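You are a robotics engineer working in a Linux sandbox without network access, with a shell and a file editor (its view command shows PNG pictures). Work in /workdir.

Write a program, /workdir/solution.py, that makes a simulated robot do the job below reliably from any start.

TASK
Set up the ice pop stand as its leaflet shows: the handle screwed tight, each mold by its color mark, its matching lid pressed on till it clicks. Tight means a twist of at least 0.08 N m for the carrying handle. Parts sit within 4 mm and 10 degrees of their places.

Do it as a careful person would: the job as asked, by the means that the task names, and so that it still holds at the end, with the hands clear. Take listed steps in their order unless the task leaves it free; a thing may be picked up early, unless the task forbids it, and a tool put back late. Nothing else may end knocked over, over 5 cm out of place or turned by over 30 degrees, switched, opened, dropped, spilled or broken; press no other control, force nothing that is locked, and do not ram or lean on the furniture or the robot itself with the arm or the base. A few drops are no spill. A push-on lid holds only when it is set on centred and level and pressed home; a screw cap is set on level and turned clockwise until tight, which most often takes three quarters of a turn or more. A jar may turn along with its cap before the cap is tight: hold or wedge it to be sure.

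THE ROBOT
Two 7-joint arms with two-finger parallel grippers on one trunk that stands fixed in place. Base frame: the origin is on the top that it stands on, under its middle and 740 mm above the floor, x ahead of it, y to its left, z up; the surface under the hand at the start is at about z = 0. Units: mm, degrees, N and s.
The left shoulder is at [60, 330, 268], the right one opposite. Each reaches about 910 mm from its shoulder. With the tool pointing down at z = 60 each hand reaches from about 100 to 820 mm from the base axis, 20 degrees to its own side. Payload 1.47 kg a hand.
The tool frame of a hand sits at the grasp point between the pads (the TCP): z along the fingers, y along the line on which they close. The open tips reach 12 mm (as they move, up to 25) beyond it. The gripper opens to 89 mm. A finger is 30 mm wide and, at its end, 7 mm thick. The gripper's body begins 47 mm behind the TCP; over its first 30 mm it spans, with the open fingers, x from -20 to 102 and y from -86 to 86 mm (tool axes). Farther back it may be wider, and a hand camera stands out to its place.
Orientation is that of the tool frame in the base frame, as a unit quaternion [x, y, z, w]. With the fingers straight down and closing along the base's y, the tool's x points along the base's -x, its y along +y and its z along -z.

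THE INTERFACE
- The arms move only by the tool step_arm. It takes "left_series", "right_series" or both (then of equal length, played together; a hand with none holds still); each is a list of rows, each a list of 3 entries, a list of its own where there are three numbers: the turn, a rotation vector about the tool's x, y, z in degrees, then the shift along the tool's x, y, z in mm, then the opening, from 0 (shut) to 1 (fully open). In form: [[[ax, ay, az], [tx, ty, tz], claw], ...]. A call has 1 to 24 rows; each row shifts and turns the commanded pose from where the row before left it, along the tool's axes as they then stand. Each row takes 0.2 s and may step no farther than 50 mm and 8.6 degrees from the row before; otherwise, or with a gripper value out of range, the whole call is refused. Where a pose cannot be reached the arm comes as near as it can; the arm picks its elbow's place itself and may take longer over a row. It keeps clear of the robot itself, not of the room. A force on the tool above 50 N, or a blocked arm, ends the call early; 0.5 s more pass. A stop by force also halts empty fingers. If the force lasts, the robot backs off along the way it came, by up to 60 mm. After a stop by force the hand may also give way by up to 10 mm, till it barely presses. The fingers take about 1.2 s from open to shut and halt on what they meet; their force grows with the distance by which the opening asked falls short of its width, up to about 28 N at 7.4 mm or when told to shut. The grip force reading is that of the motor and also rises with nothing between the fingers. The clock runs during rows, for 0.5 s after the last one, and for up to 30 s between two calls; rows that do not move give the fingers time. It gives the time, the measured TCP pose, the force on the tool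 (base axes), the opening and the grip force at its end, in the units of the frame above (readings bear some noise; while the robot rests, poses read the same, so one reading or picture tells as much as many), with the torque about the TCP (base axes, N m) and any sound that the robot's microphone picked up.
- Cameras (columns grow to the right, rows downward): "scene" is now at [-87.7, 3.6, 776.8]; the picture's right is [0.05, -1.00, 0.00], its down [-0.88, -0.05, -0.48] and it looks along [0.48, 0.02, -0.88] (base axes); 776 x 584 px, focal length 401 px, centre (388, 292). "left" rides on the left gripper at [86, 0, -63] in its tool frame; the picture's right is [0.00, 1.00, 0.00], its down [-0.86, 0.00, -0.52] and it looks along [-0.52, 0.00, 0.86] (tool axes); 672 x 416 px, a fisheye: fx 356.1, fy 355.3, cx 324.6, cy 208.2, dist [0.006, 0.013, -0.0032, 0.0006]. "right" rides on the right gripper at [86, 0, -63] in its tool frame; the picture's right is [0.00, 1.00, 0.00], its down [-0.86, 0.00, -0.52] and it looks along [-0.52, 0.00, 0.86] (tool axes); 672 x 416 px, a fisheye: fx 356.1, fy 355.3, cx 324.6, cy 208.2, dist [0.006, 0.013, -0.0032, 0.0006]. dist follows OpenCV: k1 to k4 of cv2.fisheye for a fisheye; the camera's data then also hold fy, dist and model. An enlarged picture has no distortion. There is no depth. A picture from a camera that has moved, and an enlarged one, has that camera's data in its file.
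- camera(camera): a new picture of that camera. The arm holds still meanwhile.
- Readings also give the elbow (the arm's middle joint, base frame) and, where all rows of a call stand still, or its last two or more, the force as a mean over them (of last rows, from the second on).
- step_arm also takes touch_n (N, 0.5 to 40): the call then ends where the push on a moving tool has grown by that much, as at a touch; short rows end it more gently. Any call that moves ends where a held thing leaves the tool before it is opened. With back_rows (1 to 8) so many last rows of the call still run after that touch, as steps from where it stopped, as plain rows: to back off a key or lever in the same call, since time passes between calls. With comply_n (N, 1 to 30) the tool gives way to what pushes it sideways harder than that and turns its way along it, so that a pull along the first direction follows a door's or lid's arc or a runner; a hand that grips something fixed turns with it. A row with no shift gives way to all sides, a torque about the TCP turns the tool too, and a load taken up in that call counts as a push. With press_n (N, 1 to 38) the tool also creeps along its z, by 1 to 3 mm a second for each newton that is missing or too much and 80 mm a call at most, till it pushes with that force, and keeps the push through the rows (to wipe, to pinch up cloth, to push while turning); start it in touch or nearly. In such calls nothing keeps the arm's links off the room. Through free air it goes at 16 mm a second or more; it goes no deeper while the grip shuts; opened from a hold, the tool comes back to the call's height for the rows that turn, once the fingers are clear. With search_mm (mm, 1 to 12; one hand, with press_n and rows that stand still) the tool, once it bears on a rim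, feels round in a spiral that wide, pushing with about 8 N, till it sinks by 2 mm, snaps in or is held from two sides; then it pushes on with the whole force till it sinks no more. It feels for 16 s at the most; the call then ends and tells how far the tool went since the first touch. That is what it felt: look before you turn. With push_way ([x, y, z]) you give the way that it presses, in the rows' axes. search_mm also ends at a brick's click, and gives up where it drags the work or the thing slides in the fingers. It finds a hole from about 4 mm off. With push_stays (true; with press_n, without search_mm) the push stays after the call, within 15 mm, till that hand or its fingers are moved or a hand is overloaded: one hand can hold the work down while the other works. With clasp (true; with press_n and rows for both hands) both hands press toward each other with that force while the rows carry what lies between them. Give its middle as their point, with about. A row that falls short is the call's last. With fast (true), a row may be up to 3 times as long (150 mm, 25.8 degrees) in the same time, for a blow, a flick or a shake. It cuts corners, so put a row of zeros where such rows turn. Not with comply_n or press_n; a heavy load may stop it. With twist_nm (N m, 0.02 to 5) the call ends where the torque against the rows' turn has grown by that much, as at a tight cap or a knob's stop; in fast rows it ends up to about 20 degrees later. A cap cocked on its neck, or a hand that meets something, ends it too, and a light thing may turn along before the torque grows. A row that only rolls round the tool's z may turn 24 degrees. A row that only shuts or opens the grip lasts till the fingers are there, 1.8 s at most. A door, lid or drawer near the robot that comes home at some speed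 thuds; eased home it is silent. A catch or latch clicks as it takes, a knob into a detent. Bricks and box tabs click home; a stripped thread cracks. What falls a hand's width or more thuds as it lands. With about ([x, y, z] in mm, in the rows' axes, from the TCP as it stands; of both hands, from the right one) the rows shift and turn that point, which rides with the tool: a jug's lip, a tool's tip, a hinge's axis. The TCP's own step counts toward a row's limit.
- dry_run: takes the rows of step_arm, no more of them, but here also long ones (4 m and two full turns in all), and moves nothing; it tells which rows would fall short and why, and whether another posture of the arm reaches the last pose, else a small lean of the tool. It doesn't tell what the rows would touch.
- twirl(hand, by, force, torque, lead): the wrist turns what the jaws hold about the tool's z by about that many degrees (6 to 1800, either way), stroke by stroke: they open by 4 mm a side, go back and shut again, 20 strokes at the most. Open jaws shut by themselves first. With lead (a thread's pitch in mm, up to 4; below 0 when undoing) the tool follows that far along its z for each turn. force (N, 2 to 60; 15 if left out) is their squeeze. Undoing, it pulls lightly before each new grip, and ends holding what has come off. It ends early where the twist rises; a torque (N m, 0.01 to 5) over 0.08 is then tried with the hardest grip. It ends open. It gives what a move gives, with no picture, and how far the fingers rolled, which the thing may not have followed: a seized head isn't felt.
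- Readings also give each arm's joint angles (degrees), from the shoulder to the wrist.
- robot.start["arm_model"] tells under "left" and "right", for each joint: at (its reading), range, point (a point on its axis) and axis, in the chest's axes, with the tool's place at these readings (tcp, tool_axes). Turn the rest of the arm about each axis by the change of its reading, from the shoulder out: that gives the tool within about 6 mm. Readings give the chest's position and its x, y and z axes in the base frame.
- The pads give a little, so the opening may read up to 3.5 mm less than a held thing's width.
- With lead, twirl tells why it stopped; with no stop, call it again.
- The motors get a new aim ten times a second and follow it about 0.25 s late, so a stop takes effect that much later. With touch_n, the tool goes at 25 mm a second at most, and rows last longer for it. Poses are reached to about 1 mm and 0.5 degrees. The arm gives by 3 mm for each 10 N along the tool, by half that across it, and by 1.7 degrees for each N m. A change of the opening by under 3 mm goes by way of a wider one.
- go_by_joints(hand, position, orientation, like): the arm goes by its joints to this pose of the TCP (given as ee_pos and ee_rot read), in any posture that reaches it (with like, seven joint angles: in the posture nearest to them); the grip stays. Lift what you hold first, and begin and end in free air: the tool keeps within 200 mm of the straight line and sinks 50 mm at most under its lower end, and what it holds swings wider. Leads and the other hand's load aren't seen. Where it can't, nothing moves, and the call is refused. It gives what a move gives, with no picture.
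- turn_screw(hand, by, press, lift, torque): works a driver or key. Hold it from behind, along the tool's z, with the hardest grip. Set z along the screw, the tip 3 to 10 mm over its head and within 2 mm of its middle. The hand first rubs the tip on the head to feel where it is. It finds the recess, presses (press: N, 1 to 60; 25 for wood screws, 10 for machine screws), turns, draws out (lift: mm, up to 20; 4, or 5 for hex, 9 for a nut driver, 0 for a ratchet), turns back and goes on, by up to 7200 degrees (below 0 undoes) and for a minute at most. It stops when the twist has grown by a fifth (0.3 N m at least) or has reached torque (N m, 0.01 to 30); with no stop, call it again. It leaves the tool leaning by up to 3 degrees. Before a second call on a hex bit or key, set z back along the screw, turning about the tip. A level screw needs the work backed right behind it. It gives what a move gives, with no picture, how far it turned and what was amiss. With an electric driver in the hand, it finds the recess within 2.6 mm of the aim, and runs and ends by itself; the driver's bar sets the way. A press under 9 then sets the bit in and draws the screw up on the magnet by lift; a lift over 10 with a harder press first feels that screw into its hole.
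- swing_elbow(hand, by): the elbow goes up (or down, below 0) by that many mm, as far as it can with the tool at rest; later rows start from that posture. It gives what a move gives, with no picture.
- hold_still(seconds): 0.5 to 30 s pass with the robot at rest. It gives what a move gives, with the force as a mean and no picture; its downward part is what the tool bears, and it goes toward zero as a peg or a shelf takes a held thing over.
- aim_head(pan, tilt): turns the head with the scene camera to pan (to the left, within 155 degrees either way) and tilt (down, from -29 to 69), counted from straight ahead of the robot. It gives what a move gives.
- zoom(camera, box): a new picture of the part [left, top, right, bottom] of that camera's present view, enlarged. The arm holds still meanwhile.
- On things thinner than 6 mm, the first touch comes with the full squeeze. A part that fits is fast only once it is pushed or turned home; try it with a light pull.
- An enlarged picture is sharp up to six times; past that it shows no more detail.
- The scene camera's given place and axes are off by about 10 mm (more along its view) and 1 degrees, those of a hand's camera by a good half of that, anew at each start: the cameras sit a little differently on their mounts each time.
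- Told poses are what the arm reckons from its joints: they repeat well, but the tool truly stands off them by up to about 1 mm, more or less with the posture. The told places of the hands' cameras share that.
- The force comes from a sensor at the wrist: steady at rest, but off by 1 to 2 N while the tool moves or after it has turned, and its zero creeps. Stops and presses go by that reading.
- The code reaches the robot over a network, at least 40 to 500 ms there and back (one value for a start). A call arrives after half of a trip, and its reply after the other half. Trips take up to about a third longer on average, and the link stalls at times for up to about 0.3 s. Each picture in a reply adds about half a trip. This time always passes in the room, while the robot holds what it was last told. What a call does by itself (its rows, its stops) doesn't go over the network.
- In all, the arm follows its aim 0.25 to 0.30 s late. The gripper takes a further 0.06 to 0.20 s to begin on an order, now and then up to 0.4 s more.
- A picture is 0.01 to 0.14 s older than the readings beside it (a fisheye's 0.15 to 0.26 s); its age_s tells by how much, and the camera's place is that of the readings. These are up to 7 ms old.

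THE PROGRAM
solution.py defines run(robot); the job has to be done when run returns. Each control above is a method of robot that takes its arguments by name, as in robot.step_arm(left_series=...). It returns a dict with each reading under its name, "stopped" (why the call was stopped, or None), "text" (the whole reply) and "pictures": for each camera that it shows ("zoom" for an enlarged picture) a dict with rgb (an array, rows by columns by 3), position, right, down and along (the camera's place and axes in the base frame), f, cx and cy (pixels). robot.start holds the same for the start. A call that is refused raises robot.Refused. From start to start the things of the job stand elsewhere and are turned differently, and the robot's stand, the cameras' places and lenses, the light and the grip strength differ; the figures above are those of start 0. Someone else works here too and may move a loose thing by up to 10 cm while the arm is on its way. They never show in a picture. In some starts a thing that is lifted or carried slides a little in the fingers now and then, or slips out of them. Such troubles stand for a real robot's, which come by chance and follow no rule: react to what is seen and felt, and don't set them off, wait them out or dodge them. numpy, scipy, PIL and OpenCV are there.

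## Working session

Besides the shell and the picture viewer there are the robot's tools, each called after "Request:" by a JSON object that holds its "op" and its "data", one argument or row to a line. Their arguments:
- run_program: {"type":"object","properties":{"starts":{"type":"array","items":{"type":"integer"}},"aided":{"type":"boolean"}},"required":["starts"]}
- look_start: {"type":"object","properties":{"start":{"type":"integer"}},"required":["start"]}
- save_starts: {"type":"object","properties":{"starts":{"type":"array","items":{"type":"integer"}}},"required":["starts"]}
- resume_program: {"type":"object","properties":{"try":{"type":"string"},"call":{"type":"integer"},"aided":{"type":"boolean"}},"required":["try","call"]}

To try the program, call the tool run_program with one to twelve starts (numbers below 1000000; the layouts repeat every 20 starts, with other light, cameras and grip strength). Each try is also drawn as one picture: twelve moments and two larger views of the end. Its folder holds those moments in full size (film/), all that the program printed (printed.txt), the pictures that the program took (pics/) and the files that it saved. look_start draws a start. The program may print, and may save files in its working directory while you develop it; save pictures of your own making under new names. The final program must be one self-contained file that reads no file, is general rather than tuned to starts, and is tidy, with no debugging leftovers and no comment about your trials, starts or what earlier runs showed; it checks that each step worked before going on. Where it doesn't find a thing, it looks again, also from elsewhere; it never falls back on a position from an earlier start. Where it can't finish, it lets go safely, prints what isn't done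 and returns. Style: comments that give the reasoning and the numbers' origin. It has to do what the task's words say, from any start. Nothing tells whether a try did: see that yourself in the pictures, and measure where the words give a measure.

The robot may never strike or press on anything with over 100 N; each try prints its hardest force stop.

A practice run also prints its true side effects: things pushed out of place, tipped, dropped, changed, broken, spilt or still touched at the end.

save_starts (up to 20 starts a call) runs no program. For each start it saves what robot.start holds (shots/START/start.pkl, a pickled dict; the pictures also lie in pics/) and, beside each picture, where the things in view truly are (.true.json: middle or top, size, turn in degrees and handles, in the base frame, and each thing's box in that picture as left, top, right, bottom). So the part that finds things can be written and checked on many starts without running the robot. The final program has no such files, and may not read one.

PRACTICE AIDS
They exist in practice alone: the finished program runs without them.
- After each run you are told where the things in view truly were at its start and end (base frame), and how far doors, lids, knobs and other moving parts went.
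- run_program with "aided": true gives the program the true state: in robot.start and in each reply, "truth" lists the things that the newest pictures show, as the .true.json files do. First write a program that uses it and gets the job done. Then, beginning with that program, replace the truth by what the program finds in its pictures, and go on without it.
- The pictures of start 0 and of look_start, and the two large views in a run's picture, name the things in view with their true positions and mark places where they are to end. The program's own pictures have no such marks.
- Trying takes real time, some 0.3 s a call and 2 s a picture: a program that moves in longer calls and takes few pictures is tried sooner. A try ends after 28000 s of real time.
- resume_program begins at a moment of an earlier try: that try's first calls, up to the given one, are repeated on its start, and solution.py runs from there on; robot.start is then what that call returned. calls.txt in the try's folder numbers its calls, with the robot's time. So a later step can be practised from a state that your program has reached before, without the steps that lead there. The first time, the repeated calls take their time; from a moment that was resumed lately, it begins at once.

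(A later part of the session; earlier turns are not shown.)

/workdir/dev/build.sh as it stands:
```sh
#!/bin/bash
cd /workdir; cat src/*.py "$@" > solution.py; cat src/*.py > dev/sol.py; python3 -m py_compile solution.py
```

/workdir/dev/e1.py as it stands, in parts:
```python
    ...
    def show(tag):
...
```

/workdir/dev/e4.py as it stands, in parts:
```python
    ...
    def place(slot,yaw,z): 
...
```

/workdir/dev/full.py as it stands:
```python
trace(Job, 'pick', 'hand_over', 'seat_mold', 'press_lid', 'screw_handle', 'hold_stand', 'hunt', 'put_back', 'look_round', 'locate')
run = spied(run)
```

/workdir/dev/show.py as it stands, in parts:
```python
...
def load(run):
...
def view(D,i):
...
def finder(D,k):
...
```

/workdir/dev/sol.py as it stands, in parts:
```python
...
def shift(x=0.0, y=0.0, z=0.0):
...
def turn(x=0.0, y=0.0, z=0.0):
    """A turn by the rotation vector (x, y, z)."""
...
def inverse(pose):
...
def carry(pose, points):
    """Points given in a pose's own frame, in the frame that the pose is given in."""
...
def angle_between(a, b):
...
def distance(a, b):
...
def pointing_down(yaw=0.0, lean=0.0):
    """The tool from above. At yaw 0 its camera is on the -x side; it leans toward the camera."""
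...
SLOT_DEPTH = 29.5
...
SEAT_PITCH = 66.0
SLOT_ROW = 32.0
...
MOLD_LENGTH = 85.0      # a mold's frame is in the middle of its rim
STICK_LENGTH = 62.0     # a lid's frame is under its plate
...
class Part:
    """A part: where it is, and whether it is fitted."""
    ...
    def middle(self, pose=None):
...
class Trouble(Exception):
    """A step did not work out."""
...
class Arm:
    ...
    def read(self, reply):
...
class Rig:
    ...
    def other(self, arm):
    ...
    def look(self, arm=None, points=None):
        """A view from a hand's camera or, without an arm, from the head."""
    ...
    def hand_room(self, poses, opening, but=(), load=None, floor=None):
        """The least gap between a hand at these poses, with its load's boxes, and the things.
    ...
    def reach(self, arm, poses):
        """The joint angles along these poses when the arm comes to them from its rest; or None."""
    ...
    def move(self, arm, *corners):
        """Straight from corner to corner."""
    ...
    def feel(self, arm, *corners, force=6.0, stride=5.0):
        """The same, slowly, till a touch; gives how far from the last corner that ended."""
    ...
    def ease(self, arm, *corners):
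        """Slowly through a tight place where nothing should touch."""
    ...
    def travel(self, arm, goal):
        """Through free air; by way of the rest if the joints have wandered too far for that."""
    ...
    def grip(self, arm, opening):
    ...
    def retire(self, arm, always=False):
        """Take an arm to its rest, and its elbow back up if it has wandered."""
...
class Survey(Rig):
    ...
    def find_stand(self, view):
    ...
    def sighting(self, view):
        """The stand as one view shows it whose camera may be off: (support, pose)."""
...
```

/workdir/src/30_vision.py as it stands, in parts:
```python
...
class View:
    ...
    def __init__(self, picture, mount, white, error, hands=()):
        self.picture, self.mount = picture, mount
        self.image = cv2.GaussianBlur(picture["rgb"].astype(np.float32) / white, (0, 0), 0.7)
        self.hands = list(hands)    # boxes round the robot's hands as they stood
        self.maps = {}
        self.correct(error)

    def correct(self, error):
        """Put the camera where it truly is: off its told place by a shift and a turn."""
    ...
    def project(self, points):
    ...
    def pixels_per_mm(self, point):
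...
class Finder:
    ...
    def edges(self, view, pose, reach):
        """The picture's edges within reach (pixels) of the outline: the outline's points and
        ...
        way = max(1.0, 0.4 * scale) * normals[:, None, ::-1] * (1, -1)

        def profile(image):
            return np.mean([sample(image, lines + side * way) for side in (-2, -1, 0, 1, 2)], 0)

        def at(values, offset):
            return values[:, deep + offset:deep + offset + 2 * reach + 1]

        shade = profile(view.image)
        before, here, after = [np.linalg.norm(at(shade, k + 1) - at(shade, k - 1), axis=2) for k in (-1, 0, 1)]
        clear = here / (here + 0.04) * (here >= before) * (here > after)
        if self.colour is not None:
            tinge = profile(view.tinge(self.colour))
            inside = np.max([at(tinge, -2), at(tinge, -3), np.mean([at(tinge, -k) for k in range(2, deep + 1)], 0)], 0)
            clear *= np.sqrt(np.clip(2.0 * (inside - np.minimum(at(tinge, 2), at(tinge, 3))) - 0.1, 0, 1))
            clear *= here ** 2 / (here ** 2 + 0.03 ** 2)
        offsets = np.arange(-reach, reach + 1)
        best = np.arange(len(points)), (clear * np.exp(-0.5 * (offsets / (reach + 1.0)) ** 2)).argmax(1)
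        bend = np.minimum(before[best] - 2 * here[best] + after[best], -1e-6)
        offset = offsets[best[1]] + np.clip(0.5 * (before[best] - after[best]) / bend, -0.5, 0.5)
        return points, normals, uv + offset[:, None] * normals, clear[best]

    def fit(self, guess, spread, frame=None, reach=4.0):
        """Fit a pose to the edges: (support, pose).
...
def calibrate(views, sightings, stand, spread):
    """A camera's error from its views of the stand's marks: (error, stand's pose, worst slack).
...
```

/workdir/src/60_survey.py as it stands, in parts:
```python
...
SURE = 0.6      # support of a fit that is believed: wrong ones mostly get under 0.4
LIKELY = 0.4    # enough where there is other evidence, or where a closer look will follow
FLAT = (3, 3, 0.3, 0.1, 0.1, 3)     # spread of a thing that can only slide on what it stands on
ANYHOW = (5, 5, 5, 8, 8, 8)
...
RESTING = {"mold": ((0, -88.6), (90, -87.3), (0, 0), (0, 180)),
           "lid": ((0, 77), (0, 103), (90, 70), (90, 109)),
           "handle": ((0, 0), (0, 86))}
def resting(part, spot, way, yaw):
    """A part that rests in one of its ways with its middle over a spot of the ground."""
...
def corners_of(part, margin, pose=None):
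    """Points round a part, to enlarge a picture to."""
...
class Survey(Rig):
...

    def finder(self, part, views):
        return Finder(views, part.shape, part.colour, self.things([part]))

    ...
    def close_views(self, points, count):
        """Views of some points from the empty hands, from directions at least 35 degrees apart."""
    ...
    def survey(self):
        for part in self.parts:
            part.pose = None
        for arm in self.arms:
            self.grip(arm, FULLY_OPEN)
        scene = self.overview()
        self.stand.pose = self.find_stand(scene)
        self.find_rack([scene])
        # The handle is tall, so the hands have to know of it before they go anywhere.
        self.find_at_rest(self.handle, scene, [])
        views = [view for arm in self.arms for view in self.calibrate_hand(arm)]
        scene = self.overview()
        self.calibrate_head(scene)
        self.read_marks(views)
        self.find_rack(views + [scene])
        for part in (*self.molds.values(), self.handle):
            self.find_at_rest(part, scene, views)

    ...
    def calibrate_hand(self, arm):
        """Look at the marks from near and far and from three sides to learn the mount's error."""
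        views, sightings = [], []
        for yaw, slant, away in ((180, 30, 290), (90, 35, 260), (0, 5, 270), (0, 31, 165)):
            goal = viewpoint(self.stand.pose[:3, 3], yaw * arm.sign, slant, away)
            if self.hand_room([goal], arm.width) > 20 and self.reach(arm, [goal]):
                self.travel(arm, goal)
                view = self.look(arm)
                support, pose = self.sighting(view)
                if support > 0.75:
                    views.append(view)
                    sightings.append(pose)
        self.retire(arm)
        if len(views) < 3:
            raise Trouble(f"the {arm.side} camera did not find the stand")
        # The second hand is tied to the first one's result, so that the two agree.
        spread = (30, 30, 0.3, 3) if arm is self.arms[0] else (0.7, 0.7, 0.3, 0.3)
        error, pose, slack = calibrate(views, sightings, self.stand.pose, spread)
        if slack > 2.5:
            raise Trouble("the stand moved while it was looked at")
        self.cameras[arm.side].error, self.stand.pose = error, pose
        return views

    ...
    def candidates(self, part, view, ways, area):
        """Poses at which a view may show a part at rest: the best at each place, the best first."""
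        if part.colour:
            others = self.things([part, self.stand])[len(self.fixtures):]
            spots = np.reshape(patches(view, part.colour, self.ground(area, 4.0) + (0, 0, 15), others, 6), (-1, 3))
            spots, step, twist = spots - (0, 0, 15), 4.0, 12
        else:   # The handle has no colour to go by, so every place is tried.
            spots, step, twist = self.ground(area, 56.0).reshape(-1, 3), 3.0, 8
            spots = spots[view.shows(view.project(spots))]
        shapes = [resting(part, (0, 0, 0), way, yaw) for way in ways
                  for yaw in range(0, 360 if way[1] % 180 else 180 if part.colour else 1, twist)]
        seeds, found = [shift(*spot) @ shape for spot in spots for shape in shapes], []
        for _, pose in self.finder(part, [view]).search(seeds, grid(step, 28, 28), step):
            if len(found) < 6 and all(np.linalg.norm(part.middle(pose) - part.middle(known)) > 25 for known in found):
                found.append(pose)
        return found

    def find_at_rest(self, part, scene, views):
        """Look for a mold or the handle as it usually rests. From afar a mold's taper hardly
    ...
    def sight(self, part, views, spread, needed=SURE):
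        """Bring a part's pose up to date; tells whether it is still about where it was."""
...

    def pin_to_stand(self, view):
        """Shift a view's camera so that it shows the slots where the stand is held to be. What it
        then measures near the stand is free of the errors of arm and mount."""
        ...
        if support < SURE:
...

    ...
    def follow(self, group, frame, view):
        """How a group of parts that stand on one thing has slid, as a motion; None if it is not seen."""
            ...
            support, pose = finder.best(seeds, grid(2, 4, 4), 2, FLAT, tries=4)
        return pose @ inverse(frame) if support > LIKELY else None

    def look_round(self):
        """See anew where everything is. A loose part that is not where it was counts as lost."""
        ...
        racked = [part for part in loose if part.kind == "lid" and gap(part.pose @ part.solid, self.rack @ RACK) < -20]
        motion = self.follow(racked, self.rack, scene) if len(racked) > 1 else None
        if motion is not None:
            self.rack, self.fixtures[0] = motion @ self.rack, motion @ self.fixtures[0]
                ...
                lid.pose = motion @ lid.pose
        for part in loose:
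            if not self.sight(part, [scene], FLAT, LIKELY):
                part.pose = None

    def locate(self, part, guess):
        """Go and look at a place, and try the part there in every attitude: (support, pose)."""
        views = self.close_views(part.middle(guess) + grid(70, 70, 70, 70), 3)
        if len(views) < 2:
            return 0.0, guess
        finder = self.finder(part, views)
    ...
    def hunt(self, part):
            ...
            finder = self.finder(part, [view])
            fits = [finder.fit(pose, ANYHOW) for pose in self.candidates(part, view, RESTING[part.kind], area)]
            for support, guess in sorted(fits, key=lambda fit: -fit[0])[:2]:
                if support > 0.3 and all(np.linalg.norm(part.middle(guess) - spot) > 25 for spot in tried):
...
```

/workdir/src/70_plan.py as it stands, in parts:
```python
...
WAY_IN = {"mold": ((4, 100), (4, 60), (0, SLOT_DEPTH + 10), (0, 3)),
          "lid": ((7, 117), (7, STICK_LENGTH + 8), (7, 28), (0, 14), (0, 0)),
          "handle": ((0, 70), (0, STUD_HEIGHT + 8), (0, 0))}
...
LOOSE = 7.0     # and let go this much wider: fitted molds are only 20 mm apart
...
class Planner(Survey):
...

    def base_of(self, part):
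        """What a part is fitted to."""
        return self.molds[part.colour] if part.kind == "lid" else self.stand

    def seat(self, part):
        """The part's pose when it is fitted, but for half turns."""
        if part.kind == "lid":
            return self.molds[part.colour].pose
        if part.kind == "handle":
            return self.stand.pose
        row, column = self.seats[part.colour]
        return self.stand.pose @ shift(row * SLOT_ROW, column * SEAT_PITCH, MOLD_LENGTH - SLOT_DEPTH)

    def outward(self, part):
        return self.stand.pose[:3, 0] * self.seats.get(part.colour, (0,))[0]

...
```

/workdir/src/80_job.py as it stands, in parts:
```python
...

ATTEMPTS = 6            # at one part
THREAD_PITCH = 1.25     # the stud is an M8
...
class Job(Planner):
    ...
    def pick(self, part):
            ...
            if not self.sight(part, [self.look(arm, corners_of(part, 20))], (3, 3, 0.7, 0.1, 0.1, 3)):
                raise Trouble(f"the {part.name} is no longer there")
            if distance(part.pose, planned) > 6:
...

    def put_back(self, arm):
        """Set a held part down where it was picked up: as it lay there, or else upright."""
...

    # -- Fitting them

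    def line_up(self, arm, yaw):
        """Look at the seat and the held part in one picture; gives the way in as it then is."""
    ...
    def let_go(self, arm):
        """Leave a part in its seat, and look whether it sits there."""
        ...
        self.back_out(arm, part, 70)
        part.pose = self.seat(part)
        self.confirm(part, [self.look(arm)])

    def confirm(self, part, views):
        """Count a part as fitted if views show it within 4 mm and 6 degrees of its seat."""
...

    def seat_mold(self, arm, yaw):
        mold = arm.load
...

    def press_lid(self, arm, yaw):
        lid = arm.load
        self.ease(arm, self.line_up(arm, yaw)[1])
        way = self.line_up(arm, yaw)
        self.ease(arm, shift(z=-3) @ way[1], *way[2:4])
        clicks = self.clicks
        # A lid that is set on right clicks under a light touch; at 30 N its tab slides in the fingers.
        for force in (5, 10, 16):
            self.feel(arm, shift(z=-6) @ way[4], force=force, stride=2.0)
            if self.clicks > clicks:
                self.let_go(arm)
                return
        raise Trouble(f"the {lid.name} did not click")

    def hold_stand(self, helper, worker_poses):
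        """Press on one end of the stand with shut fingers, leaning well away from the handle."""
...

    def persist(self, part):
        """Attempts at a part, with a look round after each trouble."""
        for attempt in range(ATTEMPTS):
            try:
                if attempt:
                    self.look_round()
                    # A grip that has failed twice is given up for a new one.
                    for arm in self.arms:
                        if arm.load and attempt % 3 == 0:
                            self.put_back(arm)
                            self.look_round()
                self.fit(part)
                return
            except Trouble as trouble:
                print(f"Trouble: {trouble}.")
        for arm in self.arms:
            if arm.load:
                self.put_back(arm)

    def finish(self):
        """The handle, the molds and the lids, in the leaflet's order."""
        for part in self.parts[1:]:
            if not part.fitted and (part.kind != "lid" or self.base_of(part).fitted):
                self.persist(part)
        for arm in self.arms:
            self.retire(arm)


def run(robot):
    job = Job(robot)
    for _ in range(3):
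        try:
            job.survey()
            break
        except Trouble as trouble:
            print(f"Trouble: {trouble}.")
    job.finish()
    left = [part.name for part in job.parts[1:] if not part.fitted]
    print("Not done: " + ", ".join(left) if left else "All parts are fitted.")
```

```bash
cd /workdir && python3 - <<'E'
import re
p='src/30_vision.py'; s=open(p).read()
s=s.replace('''        self.image = cv2.GaussianBlur(picture["rgb"].astype(np.float32) / white, (0, 0), 0.7)
''','''        balanced = picture["rgb"].astype(np.float32) / white
        self.image = cv2.GaussianBlur(balanced, (0, 0), 0.7)
        # A lens blurs light, not pixel values: only with the gamma undone does an edge keep its place.
        self.light = cv2.GaussianBlur(balanced ** 2.2, (0, 0), 0.7)
''')
s=s.replace('''        shade = profile(view.image)
        before, here, after = [np.linalg.norm(at(shade, k + 1) - at(shade, k - 1), axis=2) for k in (-1, 0, 1)]
        clear = here / (here + 0.04) * (here >= before) * (here > after)
''','''        def slope(values, offset):
            return np.linalg.norm(at(values, offset + 1) - at(values, offset - 1), axis=2)

        light, strength = profile(view.light), slope(profile(view.image), 0)
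        before, here, after = [slope(light, offset) for offset in (-1, 0, 1)]
        clear = strength / (strength + 0.04) * (here >= before) * (here > after)
''')
s=s.replace("clear *= here ** 2 / (here ** 2 + 0.03 ** 2)","clear *= strength ** 2 / (strength ** 2 + 0.03 ** 2)")
open(p,'w').write(s)
E
bash dev/build.sh; cd dev; cat > stats.py <<'E'
from show import *
import collections
names=dict(stand='pop stand', mold='pop mold', lid='stick lid', handle='carrying handle')
def err(kind,pose,truth):
    ts=[t for t in truth or [] if t['name']==names.get(kind)]
    if not ts: return None
    c=carry(pose,(0,0,dict(stand=-12.5,mold=-42.5,lid=-9,handle=71.5)[kind])); t=min(ts,key=lambda t:np.linalg.norm(c-t['centre']))
    return c-t['centre']
S=collections.defaultdict(list)
for run in sys.argv[1:]:
    D=load(run)
    for k,f in enumerate(D['fits']):
        if f['fn']!='fit' or f['support']<.55: continue
        f,F=finder(D,k); e0=err(f['kind'],f['pose'],F.views[-1].truth)
        if e0 is None: continue
        s,p=F.fit(*f['args'],**f['kw']); e1=err(f['kind'],p,F.views[-1].truth)
        v=F.views[-1]; los=p[:3,3]-v.origin; los/=np.linalg.norm(los)
        S[f['kind'],v.cam,len(F.views),tuple(f['args'][1])].append((f['support'],s,np.linalg.norm(e0),np.linalg.norm(e1),e0@los,e1@los))
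for k,v in sorted(S.items()): v=np.array(v); print(k,len(v),v.mean(0),'min s',v[:,:2].min(0),'max e',v[:,2:4].max(0))
E
python3 stats.py 016_start34 014_start6 015_start6
```

```text
('handle', 'left', 2, (2, 0.7, 2, 3, 4, 3)) 3 [ 1.    1.    1.35  1.36 -0.53 -0.56] min s [1. 1.] max e [1.52 1.54]
('handle', 'right', 1, (2, 0.7, 2, 3, 4, 3)) 2 [ 0.89  0.89  0.61  0.69 -0.21 -0.41] min s [0.88 0.89] max e [0.79 0.84]
('handle', 'right', 1, (3, 3, 0.7, 0.1, 0.1, 3)) 2 [0.95 0.94 0.6  0.6  0.12 0.26] min s [0.94 0.93] max e [0.68 0.72]
('handle', 'right', 1, (3, 3, 1, 0.1, 0.1, 0.1)) 1 [0.91 0.89 0.49 0.57 0.4  0.52] min s [0.91 0.89] max e [0.49 0.57]
('handle', 'right', 2, (0.5, 0.5, 2, 0.5, 0.5, 0.1)) 1 [ 1.    1.    0.73  0.75 -0.47 -0.51] min s [1. 1.] max e [0.73 0.75]
('handle', 'right', 2, (2, 0.7, 2, 3, 4, 3)) 2 [ 0.99  0.99  1.33  1.34 -0.11 -0.12] min s [0.99 0.98] max e [1.35 1.35]
('handle', 'right', 2, (3, 3, 1, 0.1, 0.1, 0.1)) 1 [0.94 0.94 0.26 0.32 0.01 0.27] min s [0.94 0.94] max e [0.26 0.32]
('lid', 'left', 1, (1.5, 1.5, 1.5, 2, 2, 2)) 2 [0.84 0.81 1.42 0.9  1.21 0.42] min s [0.83 0.78] max e [1.48 1.4 ]
('lid', 'left', 1, (2, 0.7, 2, 3, 4, 3)) 22 [0.86 0.86 1.5  1.32 1.37 1.14] min s [0.77 0.77] max e [2.43 2.01]
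('lid', 'left', 1, (3, 3, 0.7, 0.1, 0.1, 3)) 8 [0.93 0.92 1.46 1.52 0.17 0.16] min s [0.81 0.77] max e [2.44 2.65]
('lid', 'left', 1, (3, 3, 1, 0.1, 0.1, 3)) 1 [0.99 1.   1.35 1.36 0.11 0.24] min s [0.99 1.  ] max e [1.35 1.36]
('lid', 'left', 2, (3, 3, 1, 0.1, 0.1, 3)) 1 [1.   1.   1.34 1.31 0.59 0.56] min s [1. 1.] max e [1.34 1.31]
('lid', 'right', 1, (1.5, 1.5, 1.5, 2, 2, 2)) 3 [0.81 0.79 1.71 1.07 1.58 0.72] min s [0.78 0.75] max e [2.66 1.52]
('lid', 'right', 1, (2, 0.7, 2, 3, 4, 3)) 12 [0.7  0.71 2.91 2.   2.78 1.81] min s [0.59 0.62] max e [3.82 2.99]
('lid', 'right', 1, (3, 3, 0.7, 0.1, 0.1, 3)) 8 [0.96 0.96 1.44 1.36 0.92 0.87] min s [0.84 0.84] max e [2.02 1.68]
('lid', 'scene', 1, (3, 3, 0.3, 0.1, 0.1, 3)) 55 [ 0.74  0.73  2.09  1.99 -1.15 -1.08] min s [0.65 0.57] max e [6.59 6.73]
('mold', 'left', 1, (1.5, 1.5, 0.1, 0.3, 0.3, 2)) 20 [ 0.9   0.91  1.61  1.56 -0.51 -0.47] min s [0.84 0.8 ] max e [2.22 2.22]
('mold', 'left', 1, (1.5, 1.5, 0.3, 0.3, 0.3, 2)) 2 [0.85 0.88 3.1  3.12 3.06 3.07] min s [0.74 0.83] max e [3.21 3.33]
('mold', 'left', 1, (1.5, 1.5, 1.5, 2, 2, 2)) 2 [ 0.96  0.95  0.82  1.15 -0.33 -0.98] min s [0.94 0.93] max e [1.2 1.4]
('mold', 'left', 1, (2, 0.7, 2, 3, 4, 3)) 4 [ 0.87  0.86  1.02  0.99 -0.02 -0.46] min s [0.72 0.71] max e [1.27 1.43]
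('mold', 'left', 1, (3, 3, 0.7, 0.1, 0.1, 3)) 9 [ 0.96  0.96  1.18  1.2  -0.79 -0.83] min s [0.83 0.83] max e [1.71 1.75]
('mold', 'left', 1, (3, 3, 1, 0.1, 0.1, 3)) 2 [ 0.87  0.94  0.65  1.14 -0.02 -0.82] min s [0.84 0.89] max e [1.   1.35]
('mold', 'left', 2, (2, 0.7, 2, 3, 4, 3)) 2 [ 0.73  0.76  0.67  0.62 -0.03 -0.09] min s [0.72 0.76] max e [0.82 0.84]
('mold', 'left', 2, (3, 3, 1, 0.1, 0.1, 3)) 2 [ 0.89  0.92  0.8   0.74  0.5  -0.36] min s [0.84 0.85] max e [0.9 0.8]
('mold', 'right', 1, (1.5, 1.5, 0.1, 0.3, 0.3, 2)) 12 [0.87 0.88 1.34 1.49 0.85 1.07] min s [0.79 0.79] max e [2.25 2.48]
('mold', 'right', 1, (1.5, 1.5, 1.5, 2, 2, 2)) 4 [ 0.96  0.96  1.49  0.95  1.2  -0.21] min s [0.95 0.96] max e [2.38 1.13]
('mold', 'right', 1, (2, 0.7, 2, 3, 4, 3)) 11 [0.91 0.92 1.43 1.15 1.02 0.07] min s [0.73 0.89] max e [2.55 1.68]
('mold', 'right', 1, (2, 2, 2, 1, 1, 2)) 1 [0.87 0.97 3.08 1.04 2.92 0.53] min s [0.87 0.97] max e [3.08 1.04]
('mold', 'right', 1, (3, 3, 0.7, 0.1, 0.1, 3)) 4 [ 1.    1.    0.95  0.83 -0.04 -0.07] min s [0.99 0.99] max e [1.27 1.22]
('mold', 'right', 2, (2, 0.7, 2, 3, 4, 3)) 6 [ 0.86  0.9   0.85  0.75 -0.34 -0.24] min s [0.66 0.79] max e [1.16 1.04]
('mold', 'scene', 1, (3, 3, 0.3, 0.1, 0.1, 3)) 16 [ 0.89  0.82  2.31  2.46 -0.58 -0.76] min s [0.7  0.68] max e [4.16 4.14]
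('stand', 'left', 1, (3, 3, 0.3, 0.1, 0.1, 3)) 27 [0.96 0.9  0.75 0.71 0.56 0.49] min s [0.86 0.77] max e [1.14 1.14]
('stand', 'right', 1, (3, 3, 0.3, 0.1, 0.1, 3)) 26 [0.94 0.89 1.08 0.94 0.86 0.72] min s [0.82 0.72] max e [1.79 1.54]
```

```bash
cd /workdir/dev; cat > resid.py <<'E'
from show import *
import collections
S=collections.defaultdict(list)
for run in sys.argv[1:]:
    D=load(run)
    for k,f in enumerate(D['fits']):
        if f['kind'] not in('stand','mold','lid') or f['support']<.75 or len(f['views'])>1: continue
        f,F=finder(D,k); v=F.views[0]; s,p=F.fit(f['pose'],(3,3,.3,.1,.1,3)); sc=v.pixels_per_mm(p[:3,3])
        pts,n,found,c=F.edges(v,p,3); g=c>.3
        r=((found-v.project(pts))*n).sum(1)[g]
        S[run,f['kind'],v.cam,'zoom' if v.picture.get('model')!='fisheye' else 'fish',round(sc)].append((np.median(r),np.median(r)/sc,s))
for k,v in sorted(S.items()): print(k,len(v),np.mean(v,0))
E
python3 resid.py 016_start34 016_start45 015_start6
```

```text
('015_start6', 'lid', 'left', 'fish', 3) 2 [0.11 0.04 0.91]
('015_start6', 'lid', 'left', 'zoom', 5) 1 [-0.2  -0.04  1.  ]
('015_start6', 'mold', 'left', 'fish', 2) 2 [0.33 0.18 0.89]
('015_start6', 'stand', 'left', 'fish', 1) 2 [-0.03 -0.03  0.83]
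('016_start34', 'lid', 'left', 'fish', 2) 2 [0.07 0.04 0.83]
('016_start34', 'lid', 'left', 'fish', 3) 20 [0.02 0.01 0.85]
('016_start34', 'lid', 'left', 'zoom', 5) 8 [0.   0.   0.92]
('016_start34', 'lid', 'right', 'fish', 2) 3 [0.22 0.12 0.79]
('016_start34', 'lid', 'right', 'fish', 3) 5 [0.36 0.14 0.78]
('016_start34', 'lid', 'right', 'zoom', 5) 8 [-0.14 -0.03  0.95]
('016_start34', 'lid', 'scene', 'zoom', 1) 35 [-0.2  -0.3   0.76]
('016_start34', 'mold', 'left', 'fish', 2) 22 [0.09 0.05 0.92]
('016_start34', 'mold', 'left', 'fish', 3) 3 [0.12 0.04 0.91]
('016_start34', 'mold', 'left', 'zoom', 4) 6 [0.27 0.07 0.89]
('016_start34', 'mold', 'left', 'zoom', 5) 4 [0.28 0.06 1.  ]
('016_start34', 'mold', 'right', 'fish', 2) 16 [0.16 0.08 0.9 ]
('016_start34', 'mold', 'right', 'fish', 3) 8 [0.25 0.08 0.93]
('016_start34', 'mold', 'right', 'zoom', 4) 2 [0.18 0.05 1.  ]
('016_start34', 'mold', 'right', 'zoom', 5) 2 [-0.08 -0.02  0.99]
('016_start34', 'mold', 'scene', 'zoom', 1) 13 [-0.2  -0.3   0.86]
('016_start34', 'stand', 'left', 'fish', 1) 24 [0.03 0.02 0.9 ]
('016_start34', 'stand', 'left', 'fish', 2) 5 [0.14 0.08 0.98]
('016_start34', 'stand', 'right', 'fish', 1) 20 [-0.05 -0.04  0.88]
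('016_start34', 'stand', 'right', 'fish', 2) 5 [0.12 0.07 0.92]
('016_start34', 'stand', 'scene', 'zoom', 1) 2 [-0.3  -0.43  0.92]
('016_start45', 'lid', 'left', 'fish', 2) 1 [-0.11 -0.06  0.88]
('016_start45', 'lid', 'left', 'fish', 3) 36 [0.05 0.02 0.86]
('016_start45', 'lid', 'left', 'zoom', 5) 22 [-0.1  -0.02  0.98]
('016_start45', 'lid', 'right', 'fish', 2) 1 [0.11 0.06 0.97]
('016_start45', 'lid', 'right', 'fish', 3) 4 [0.19 0.07 0.83]
('016_start45', 'lid', 'right', 'zoom', 5) 1 [-0.08 -0.02  1.  ]
('016_start45', 'lid', 'right', 'zoom', 6) 1 [-0.19 -0.03  0.96]
('016_start45', 'lid', 'scene', 'zoom', 1) 173 [-0.18 -0.26  0.89]
('016_start45', 'mold', 'left', 'fish', 2) 22 [-0.07 -0.04  0.94]
('016_start45', 'mold', 'left', 'fish', 3) 2 [0.32 0.1  0.97]
('016_start45', 'mold', 'left', 'zoom', 3) 1 [-0.17 -0.05  0.82]
('016_start45', 'mold', 'left', 'zoom', 4) 9 [0.22 0.05 0.98]
('016_start45', 'mold', 'left', 'zoom', 5) 2 [0.11 0.02 1.  ]
('016_start45', 'mold', 'right', 'fish', 2) 4 [0.02 0.01 0.97]
('016_start45', 'mold', 'right', 'fish', 4) 8 [0.07 0.02 0.96]
('016_start45', 'mold', 'right', 'zoom', 3) 6 [0.39 0.12 0.76]
('016_start45', 'mold', 'right', 'zoom', 4) 2 [0.13 0.03 1.  ]
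('016_start45', 'mold', 'scene', 'zoom', 1) 73 [-0.19 -0.27  0.91]
('016_start45', 'stand', 'left', 'fish', 1) 31 [0.04 0.03 0.9 ]
('016_start45', 'stand', 'left', 'fish', 2) 7 [0.06 0.03 0.87]
('016_start45', 'stand', 'right', 'fish', 1) 13 [-0.03 -0.02  0.94]
('016_start45', 'stand', 'right', 'fish', 2) 6 [0.14 0.07 0.97]
('016_start45', 'stand', 'scene', 'zoom', 1) 2 [-0.2  -0.27  0.84]
```

```bash
cd /workdir/dev; ls; cat > recal.py <<'E'
# redo the survey's calibration from logged views
from show import *
class J(Survey):
    def __init__(s): 
        s.stand, s.handle = Part("stand", "any"), Part("handle", None); s.parts=[s.stand,s.handle]; s.fixtures=[]
for run in sys.argv[1:]:
    D=load(run); j=J(); V=[view(D,i) for i in range(min(10,len(D['views'])))]
    j.stand.pose=j.find_stand(V[0]); t=[t for t in V[0].truth if t['name']=='pop stand'][0]
    for n,side in enumerate(('left','right')):
        views,sg=[],[]; ss=[]
        for v in V[1:9]:
            if v.cam==side:
                v.correct(np.zeros(6)); s,p=j.sighting(v); ss.append(round(s,2))
                if s>.7: views.append(v); sg.append(p)
        if len(views)<3: print(run,side,ss); continue
        e,p,sl=calibrate(views,sg,j.stand.pose,(30,30,.3,3) if n==0 else (.7,.7,.3,.3)); j.stand.pose=p
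        print(run,side,ss,e,'stand err',p[:2,3]-t['centre'][:2],p[2,3].round(1),'slack',round(sl,2))
E
python3 recal.py 016_start21 016_start34 016_start45 011_start14 012_start6
```

```text
_res.py
b1.py
build.sh
c1.py
cal6.pkl
cal6b.pkl
cal6c.pkl
dimfit.py
e1.py
e2.py
e3.py
e4.py
e5.py
e6.py
e7.py
fake.py
full.py
inhand.py
m1.py
m2.py
rect.py
refit.py
resid.py
resume.py
show.py
sol.py
spy.py
stats.py
t1.py
t10.py
t11.py
t12.py
t13.py
t14.py
t2.py
t3.py
t4.py
t5.py
t6.py
t7.py
t8.py
t9.py
xlib.py
016_start21 left [np.float64(0.94), np.float64(0.99), np.float64(1.0), np.float64(1.0)] [-4.12  2.04  9.04 -0.01  0.6   0.26] stand err [ 0.5  -0.93] 37.0 slack 0.26
016_start21 right [np.float64(0.92), np.float64(1.0), np.float64(0.99), np.float64(1.0)] [-9.59 -0.75 14.33  0.4  -0.25  0.3 ] stand err [ 0.34 -0.71] 37.1 slack 0.32
016_start34 left [np.float64(0.98), np.float64(1.0), np.float64(0.99), np.float64(1.0)] [ 0.88 -0.86  2.95 -0.02 -0.65 -0.06] stand err [ 0.23 -0.01] 37.0 slack 0.34
016_start34 right [np.float64(0.94), np.float64(0.96), np.float64(0.94), np.float64(1.0)] [10.95 -1.05 -4.85  0.34 -0.24  0.  ] stand err [ 0.3  -0.66] 37.1 slack 0.49
016_start45 left [np.float64(0.84), np.float64(1.0), np.float64(0.99), np.float64(1.0)] [ 2.91 -5.01 -2.95 -0.22 -0.03 -0.06] stand err [-0.92 -0.12] 37.0 slack 0.3
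016_start45 right [np.float64(0.98), np.float64(0.99), np.float64(0.98), np.float64(1.0)] [-7.14  2.41  7.4  -0.08  0.3  -0.21] stand err [-0.62 -0.31] 37.1 slack 0.54
011_start14 left [np.float64(0.98), np.float64(1.0), np.float64(0.94), np.float64(1.0)] [-9.79  3.1  13.48  0.3  -0.34 -0.34] stand err [-0.26 -0.49] 37.1 slack 0.34
011_start14 right [np.float64(0.97), np.float64(1.0), np.float64(1.0), np.float64(1.0)] [ 5.06 -0.36 -8.58  0.56 -0.4  -0.52] stand err [ 0.05 -0.02] 37.1 slack 0.42
012_start6 left [np.float64(0.79), np.float64(1.0), np.float64(0.9), np.float64(0.99)] [-2.01  0.41  6.61  0.51 -0.18 -0.22] stand err [-0.65  0.26] 37.1 slack 0.25
012_start6 right [np.float64(0.97), np.float64(1.0), np.float64(0.99), np.float64(0.98)] [-8.07 -2.1   7.88  0.01 -0.26 -0.12] stand err [-0.2  -0.16] 37.1 slack 0.35
```

```bash
cd /workdir && grep -h "rack " runs/016_start34/printed.txt runs/016_start45/printed.txt | awk '{print $2,$3,$5}' | sort | uniq -c | sort -k4 | awk '{printf "%s:%s:%s ", $3,$4,$1}'; python3 - <<'E'
p='/workdir/src/60_survey.py'; s=open(p).read()
s=s.replace("if support > 0.75:\n                    views.append(view)","if support > 0.7:\n                    views.append(view)")
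s=s.replace("if slack > 2.5:","if slack > 1.2:")
s=s.replace('''    def finder(self, part, views):''','''    def base_of(self, part):
        """What a part is fitted to."""
        return self.molds[part.colour] if part.kind == "lid" else self.stand

    def seat(self, part):
        """The part's pose when it is fitted, but for half turns."""
        if part.kind == "mold":
            row, column = self.seats[part.colour]
            return self.stand.pose @ shift(row * SLOT_ROW, column * SEAT_PITCH, MOLD_LENGTH - SLOT_DEPTH)
        return self.base_of(part).pose

    def finder(self, part, views):''')
s=s.replace('''        shapes = [resting(part, (0, 0, 0), way, yaw) for way in ways
                  for yaw in range(0, 360 if way[1] % 180 else 180 if part.colour else 1, twist)]
        seeds, found''','''        # Upright, the handle looks the same from all sides and the others after a half turn.
        upright_yaws = range(0, 180, twist) if part.colour else (0,)
        shapes = [resting(part, (0, 0, 0), way, yaw) for way in ways
                  for yaw in (range(0, 360, twist) if way[1] % 180 else upright_yaws)]
        seeds, found''')
s=s.replace('''        motion = self.follow(racked, self.rack, scene) if len(racked) > 1 else None
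''','''        motion = self.follow(racked, self.rack, scene) if racked else None
''')
s=s.replace('''        for part in loose:
            if not self.sight(part, [scene], FLAT, LIKELY):
                part.pose = None
''','''        for part in loose:
            known = part.pose
            if not self.sight(part, [scene], FLAT, FAIR):
                part.pose = None
                if part.kind != "lid":
                    self.find_at_rest(part, scene, [])
            elif distance(part.pose, known) < 6:    # the head is no surer than that
                part.pose = known
''')
s=s.replace('''LIKELY = 0.4    #''','''FAIR = 0.52     # just over what a mold gets that has slid along its own length
LIKELY = 0.4    #''')
s=s.replace("return pose @ inverse(frame) if support > LIKELY else None","return pose @ inverse(frame) if support > FAIR else None")
s=s.replace('''            fits = [finder.fit(pose, ANYHOW) for pose in self.candidates(part, view, RESTING[part.kind], area)]
''','''            # It may also have dropped into its seat, or back to where it came from.
            guesses = self.candidates(part, view, RESTING[part.kind], area) + [self.seat(part), part.home]
            fits = [finder.fit(guess, ANYHOW) for guess in guesses if guess is not None]
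''')
s=s.replace('''    def pin_to_stand(self, view):''','''    def in_place(self, part, views):
        """Whether views, or else closer ones from elsewhere, show a part within 4 mm and 6 degrees
        of its seat. If not, its pose is what they do show."""
        seat = self.seat(part)
        for again in (False, True):
            part.pose = seat
            if again:
                views = self.close_views(corners_of(part, 30), 2)
            if not self.sight(part, views, (1.5, 1.5, 1.5, 2, 2, 2), LIKELY):
                part.pose = None
            elif distance(part.pose, seat) < 4 and angle_between(part.pose[:3, 2], seat[:3, 2]) < 6:
                part.pose = seat
                return True
        return False

    def pin_to_stand(self, view):''')
open(p,'w').write(s)

p='/workdir/src/70_plan.py'; s=open(p).read()
a=s.index('    def base_of(self, part):'); b=s.index('    def outward(self, part):')
s=s[:a]+s[b:]
s=s.replace('''"lid": ((7, 117), (7, STICK_LENGTH + 8), (7, 28), (0, 14), (0, 0)),''','''"lid": ((5, 117), (5, STICK_LENGTH + 8), (3, STICK_LENGTH - 4), (0, 30), (0, 0)),''')
open(p,'w').write(s)

p='/workdir/src/80_job.py'; s=open(p).read()
s=s.replace('''                raise Trouble(f"the {part.name} is no longer there")''','''                part.pose = None
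                raise Trouble(f"the {part.name} is no longer there")''')
a=s.index('    def put_back(self, arm):'); b=s.index('    # -- Fitting them')
s=s[:a]+'''    def settle(self, arm, goal, sideways):
        """Lower a held part the last bit by feel; if it lands on an edge, try to either side of that.
        Tells whether it came down to within 3 mm, or clicked."""
        clicks = self.clicks
        for off in (0, -2.5, 2.5, -5, 5):
            aim = shift(*(off * sideways)) @ goal
            self.feel(arm, shift(z=3) @ arm.pose, shift(z=10) @ aim, shift(z=-5) @ aim, force=5.0, stride=2.0)
            if (arm.pose - goal)[2, 3] < 3 or self.clicks > clicks:
                return True
        return False

    def put_back(self, arm):
        """Set a held part down where it was picked up: as it lay there, or else upright."""
        part = arm.load
        floor = carry(part.home, np.concatenate(part.shape))[:, 2].min()
        spot = *part.middle(part.home)[:2], floor
        uprights = [resting(part, spot, (0, 0), yaw) for yaw in range(0, 360, 45)]
        for pose in [part.home, part.home @ turn(z=180)] + uprights:
            way = [shift(z=up) @ pose @ inverse(arm.hold) for up in (90, 45, 0)]
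            if self.hand_room(way, arm.width + LOOSE, [part], floor=floor) > 0 and self.reach(arm, way):
                break
        else:   # in any attitude, as it is held
            way = [shift(*spot[:2], z) @ pointing_down(90 * arm.sign) for z in (260, 20)]
        self.retire(self.other(arm))
        self.travel(arm, way[0])
        if self.feel(arm, shift(z=10) @ way[-1]) < 4:
            self.settle(arm, way[-1], way[-1][:3, 0] * (1, 1, 0))
        arm.load = None
        self.grip(arm, arm.width + LOOSE)
        self.move(arm, shift(z=80) @ arm.pose)

'''+s[b:]
a=s.index('        part.pose = self.seat(part)\n        self.confirm('); b=s.index('    def seat_mold(')
s=s[:a]+'''        part.fitted = self.in_place(part, [self.look(arm)])
        if not part.fitted:
            raise Trouble(f"the {part.name} is not seen in its place")

'''+s[b:]
a=s.index('    def press_lid('); b=s.index('    def hold_stand(')
s=s[:a]+'''    def press_lid(self, arm, yaw):
        lid, clicks = arm.load, self.clicks
        # One look, from up high: lower down, the stick's tip is lost against a mold of its colour.
        way = self.line_up(arm, yaw)
        self.ease(arm, *way[:-1])
        if self.settle(arm, way[-1], self.outward(lid)):
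            # A lid that is set on right clicks under a light touch; at 30 N its tab slides in the fingers.
            for force in (10, 16, 22):
                if self.clicks == clicks:
                    self.feel(arm, shift(z=-8) @ arm.pose, force=force, stride=2.0)
        if self.clicks == clicks:
            raise Trouble(f"the {lid.name} did not click")
        self.let_go(arm)

'''+s[b:]
a=s.index('    def persist(self, part):')
s=s[:a]+'''    def persist(self, part):
        """Attempts at a part, with a look round after each trouble."""
        failures = 0    # with the present grip; after three it is given up for a new one
        for attempt in range(ATTEMPTS):
            try:
                if failures >= 3:
                    self.empty_hands()
                if attempt:
                    self.look_round()
                self.fit(part)
                return
            except FAULTS as fault:
                print(f"Trouble: {fault}.")
                failures = failures + 1 if any(arm.load for arm in self.arms) else 0
        self.empty_hands()

    def empty_hands(self):
        for arm in self.arms:
            if arm.load:
                self.put_back(arm)

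    def assemble(self):
        """The handle, the molds and the lids, in the leaflet's order."""
        for part in self.parts[1:]:
            if not part.fitted and (part.kind != "lid" or self.base_of(part).fitted):
                self.persist(part)

    def inspect(self):
        """A last look at the whole. A lid in its place shows that its mold is in its own."""
        self.look_round()
        scene = self.look(None, corners_of(self.handle, 100, self.stand.pose))
        for part in self.parts[1:]:
            if part.fitted and not (part.kind == "mold" and self.lids[part.colour].fitted):
                part.fitted = self.in_place(part, [scene])

    def stand_down(self):
        self.empty_hands()
        for arm in self.arms:
            self.retire(arm)


def tried(step, times):
    """Do a step till it ends without a fault, so many times at most; tells whether it did."""
    for _ in range(times):
        try:
            step()
            return True
        except FAULTS as fault:
            print(f"Trouble: {fault}.")
    return False


def run(robot):
    job = Job(robot)
    if tried(job.survey, 4) and tried(job.assemble, 1):
        tried(job.inspect, 2)
    tried(job.stand_down, 3)
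    left = [part.name for part in job.parts[1:] if not part.fitted]
    print("Not done: " + ", ".join(left) if left else "All parts are fitted.")
'''
s=s.replace("ATTEMPTS = 6            # at one part","ATTEMPTS = 8            # at one part\nFAULTS = Trouble, ValueError, cv2.error     # a picture that can't be worked on is a trouble like any other")
open(p,'w').write(s)
E
sed -i 's/job.finish()/job.assemble(); job.inspect(); job.stand_down()/' dev/resume.py
sed -i "s/'look_round', 'locate')/'look_round', 'locate', 'inspect')/" dev/full.py
bash dev/build.sh; cd dev; time python3 fake.py $(seq 0 19) 2>&1 | tail -30
```

```text
any:s0.27:1 any:s0.41:1 any:s0.60:2 any:s0.62:1 any:s0.63:4 any:s0.65:3 any:s0.66:3 any:s0.67:1 any:s0.69:1 any:s0.71:1 any:s0.72:1 any:s0.74:1 any:s0.75:3 any:s0.76:10 any:s0.77:13 any:s0.78:9 any:s0.79:21 any:s0.80:12 any:s0.81:3 any:s0.82:9 any:s0.83:2 any:s0.84:2 any:s0.85:1 any:s0.87:1 any:s0.88:4 0 ok 409s sim, 13.3s cpu
1 ok 401s sim, 12.7s cpu
2 ok 415s sim, 13.1s cpu
3 ok 427s sim, 14.1s cpu
4 ok 431s sim, 14.5s cpu
5 ok 409s sim, 14.0s cpu
6 ok 429s sim, 13.8s cpu
7 ok 432s sim, 14.7s cpu
8 ok 406s sim, 12.7s cpu
9 ok 401s sim, 12.7s cpu
10 ok 419s sim, 13.8s cpu
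11 ok 418s sim, 13.4s cpu
12 ok 410s sim, 14.8s cpu
13 ok 429s sim, 14.3s cpu
14 ok 400s sim, 14.4s cpu
15 ok 404s sim, 12.9s cpu
16 ok 421s sim, 14.6s cpu
17 ok 403s sim, 13.4s cpu
18 ok 421s sim, 12.5s cpu
19 ok 427s sim, 12.8s cpu
real	4m34.751s
user	4m33.597s
sys	0m0.381s
```

```bash
cd /workdir && python3 - <<'E'
p='/workdir/src/80_job.py'; s=open(p).read()
s=s.replace('''                if failures >= 3:
                    self.empty_hands()
''','''                if failures >= 3:
                    self.empty_hands()
                    failures = 0
''')
open(p,'w').write(s)
E
bash dev/build.sh dev/spy.py dev/full.py
```

```text
(no output)
```

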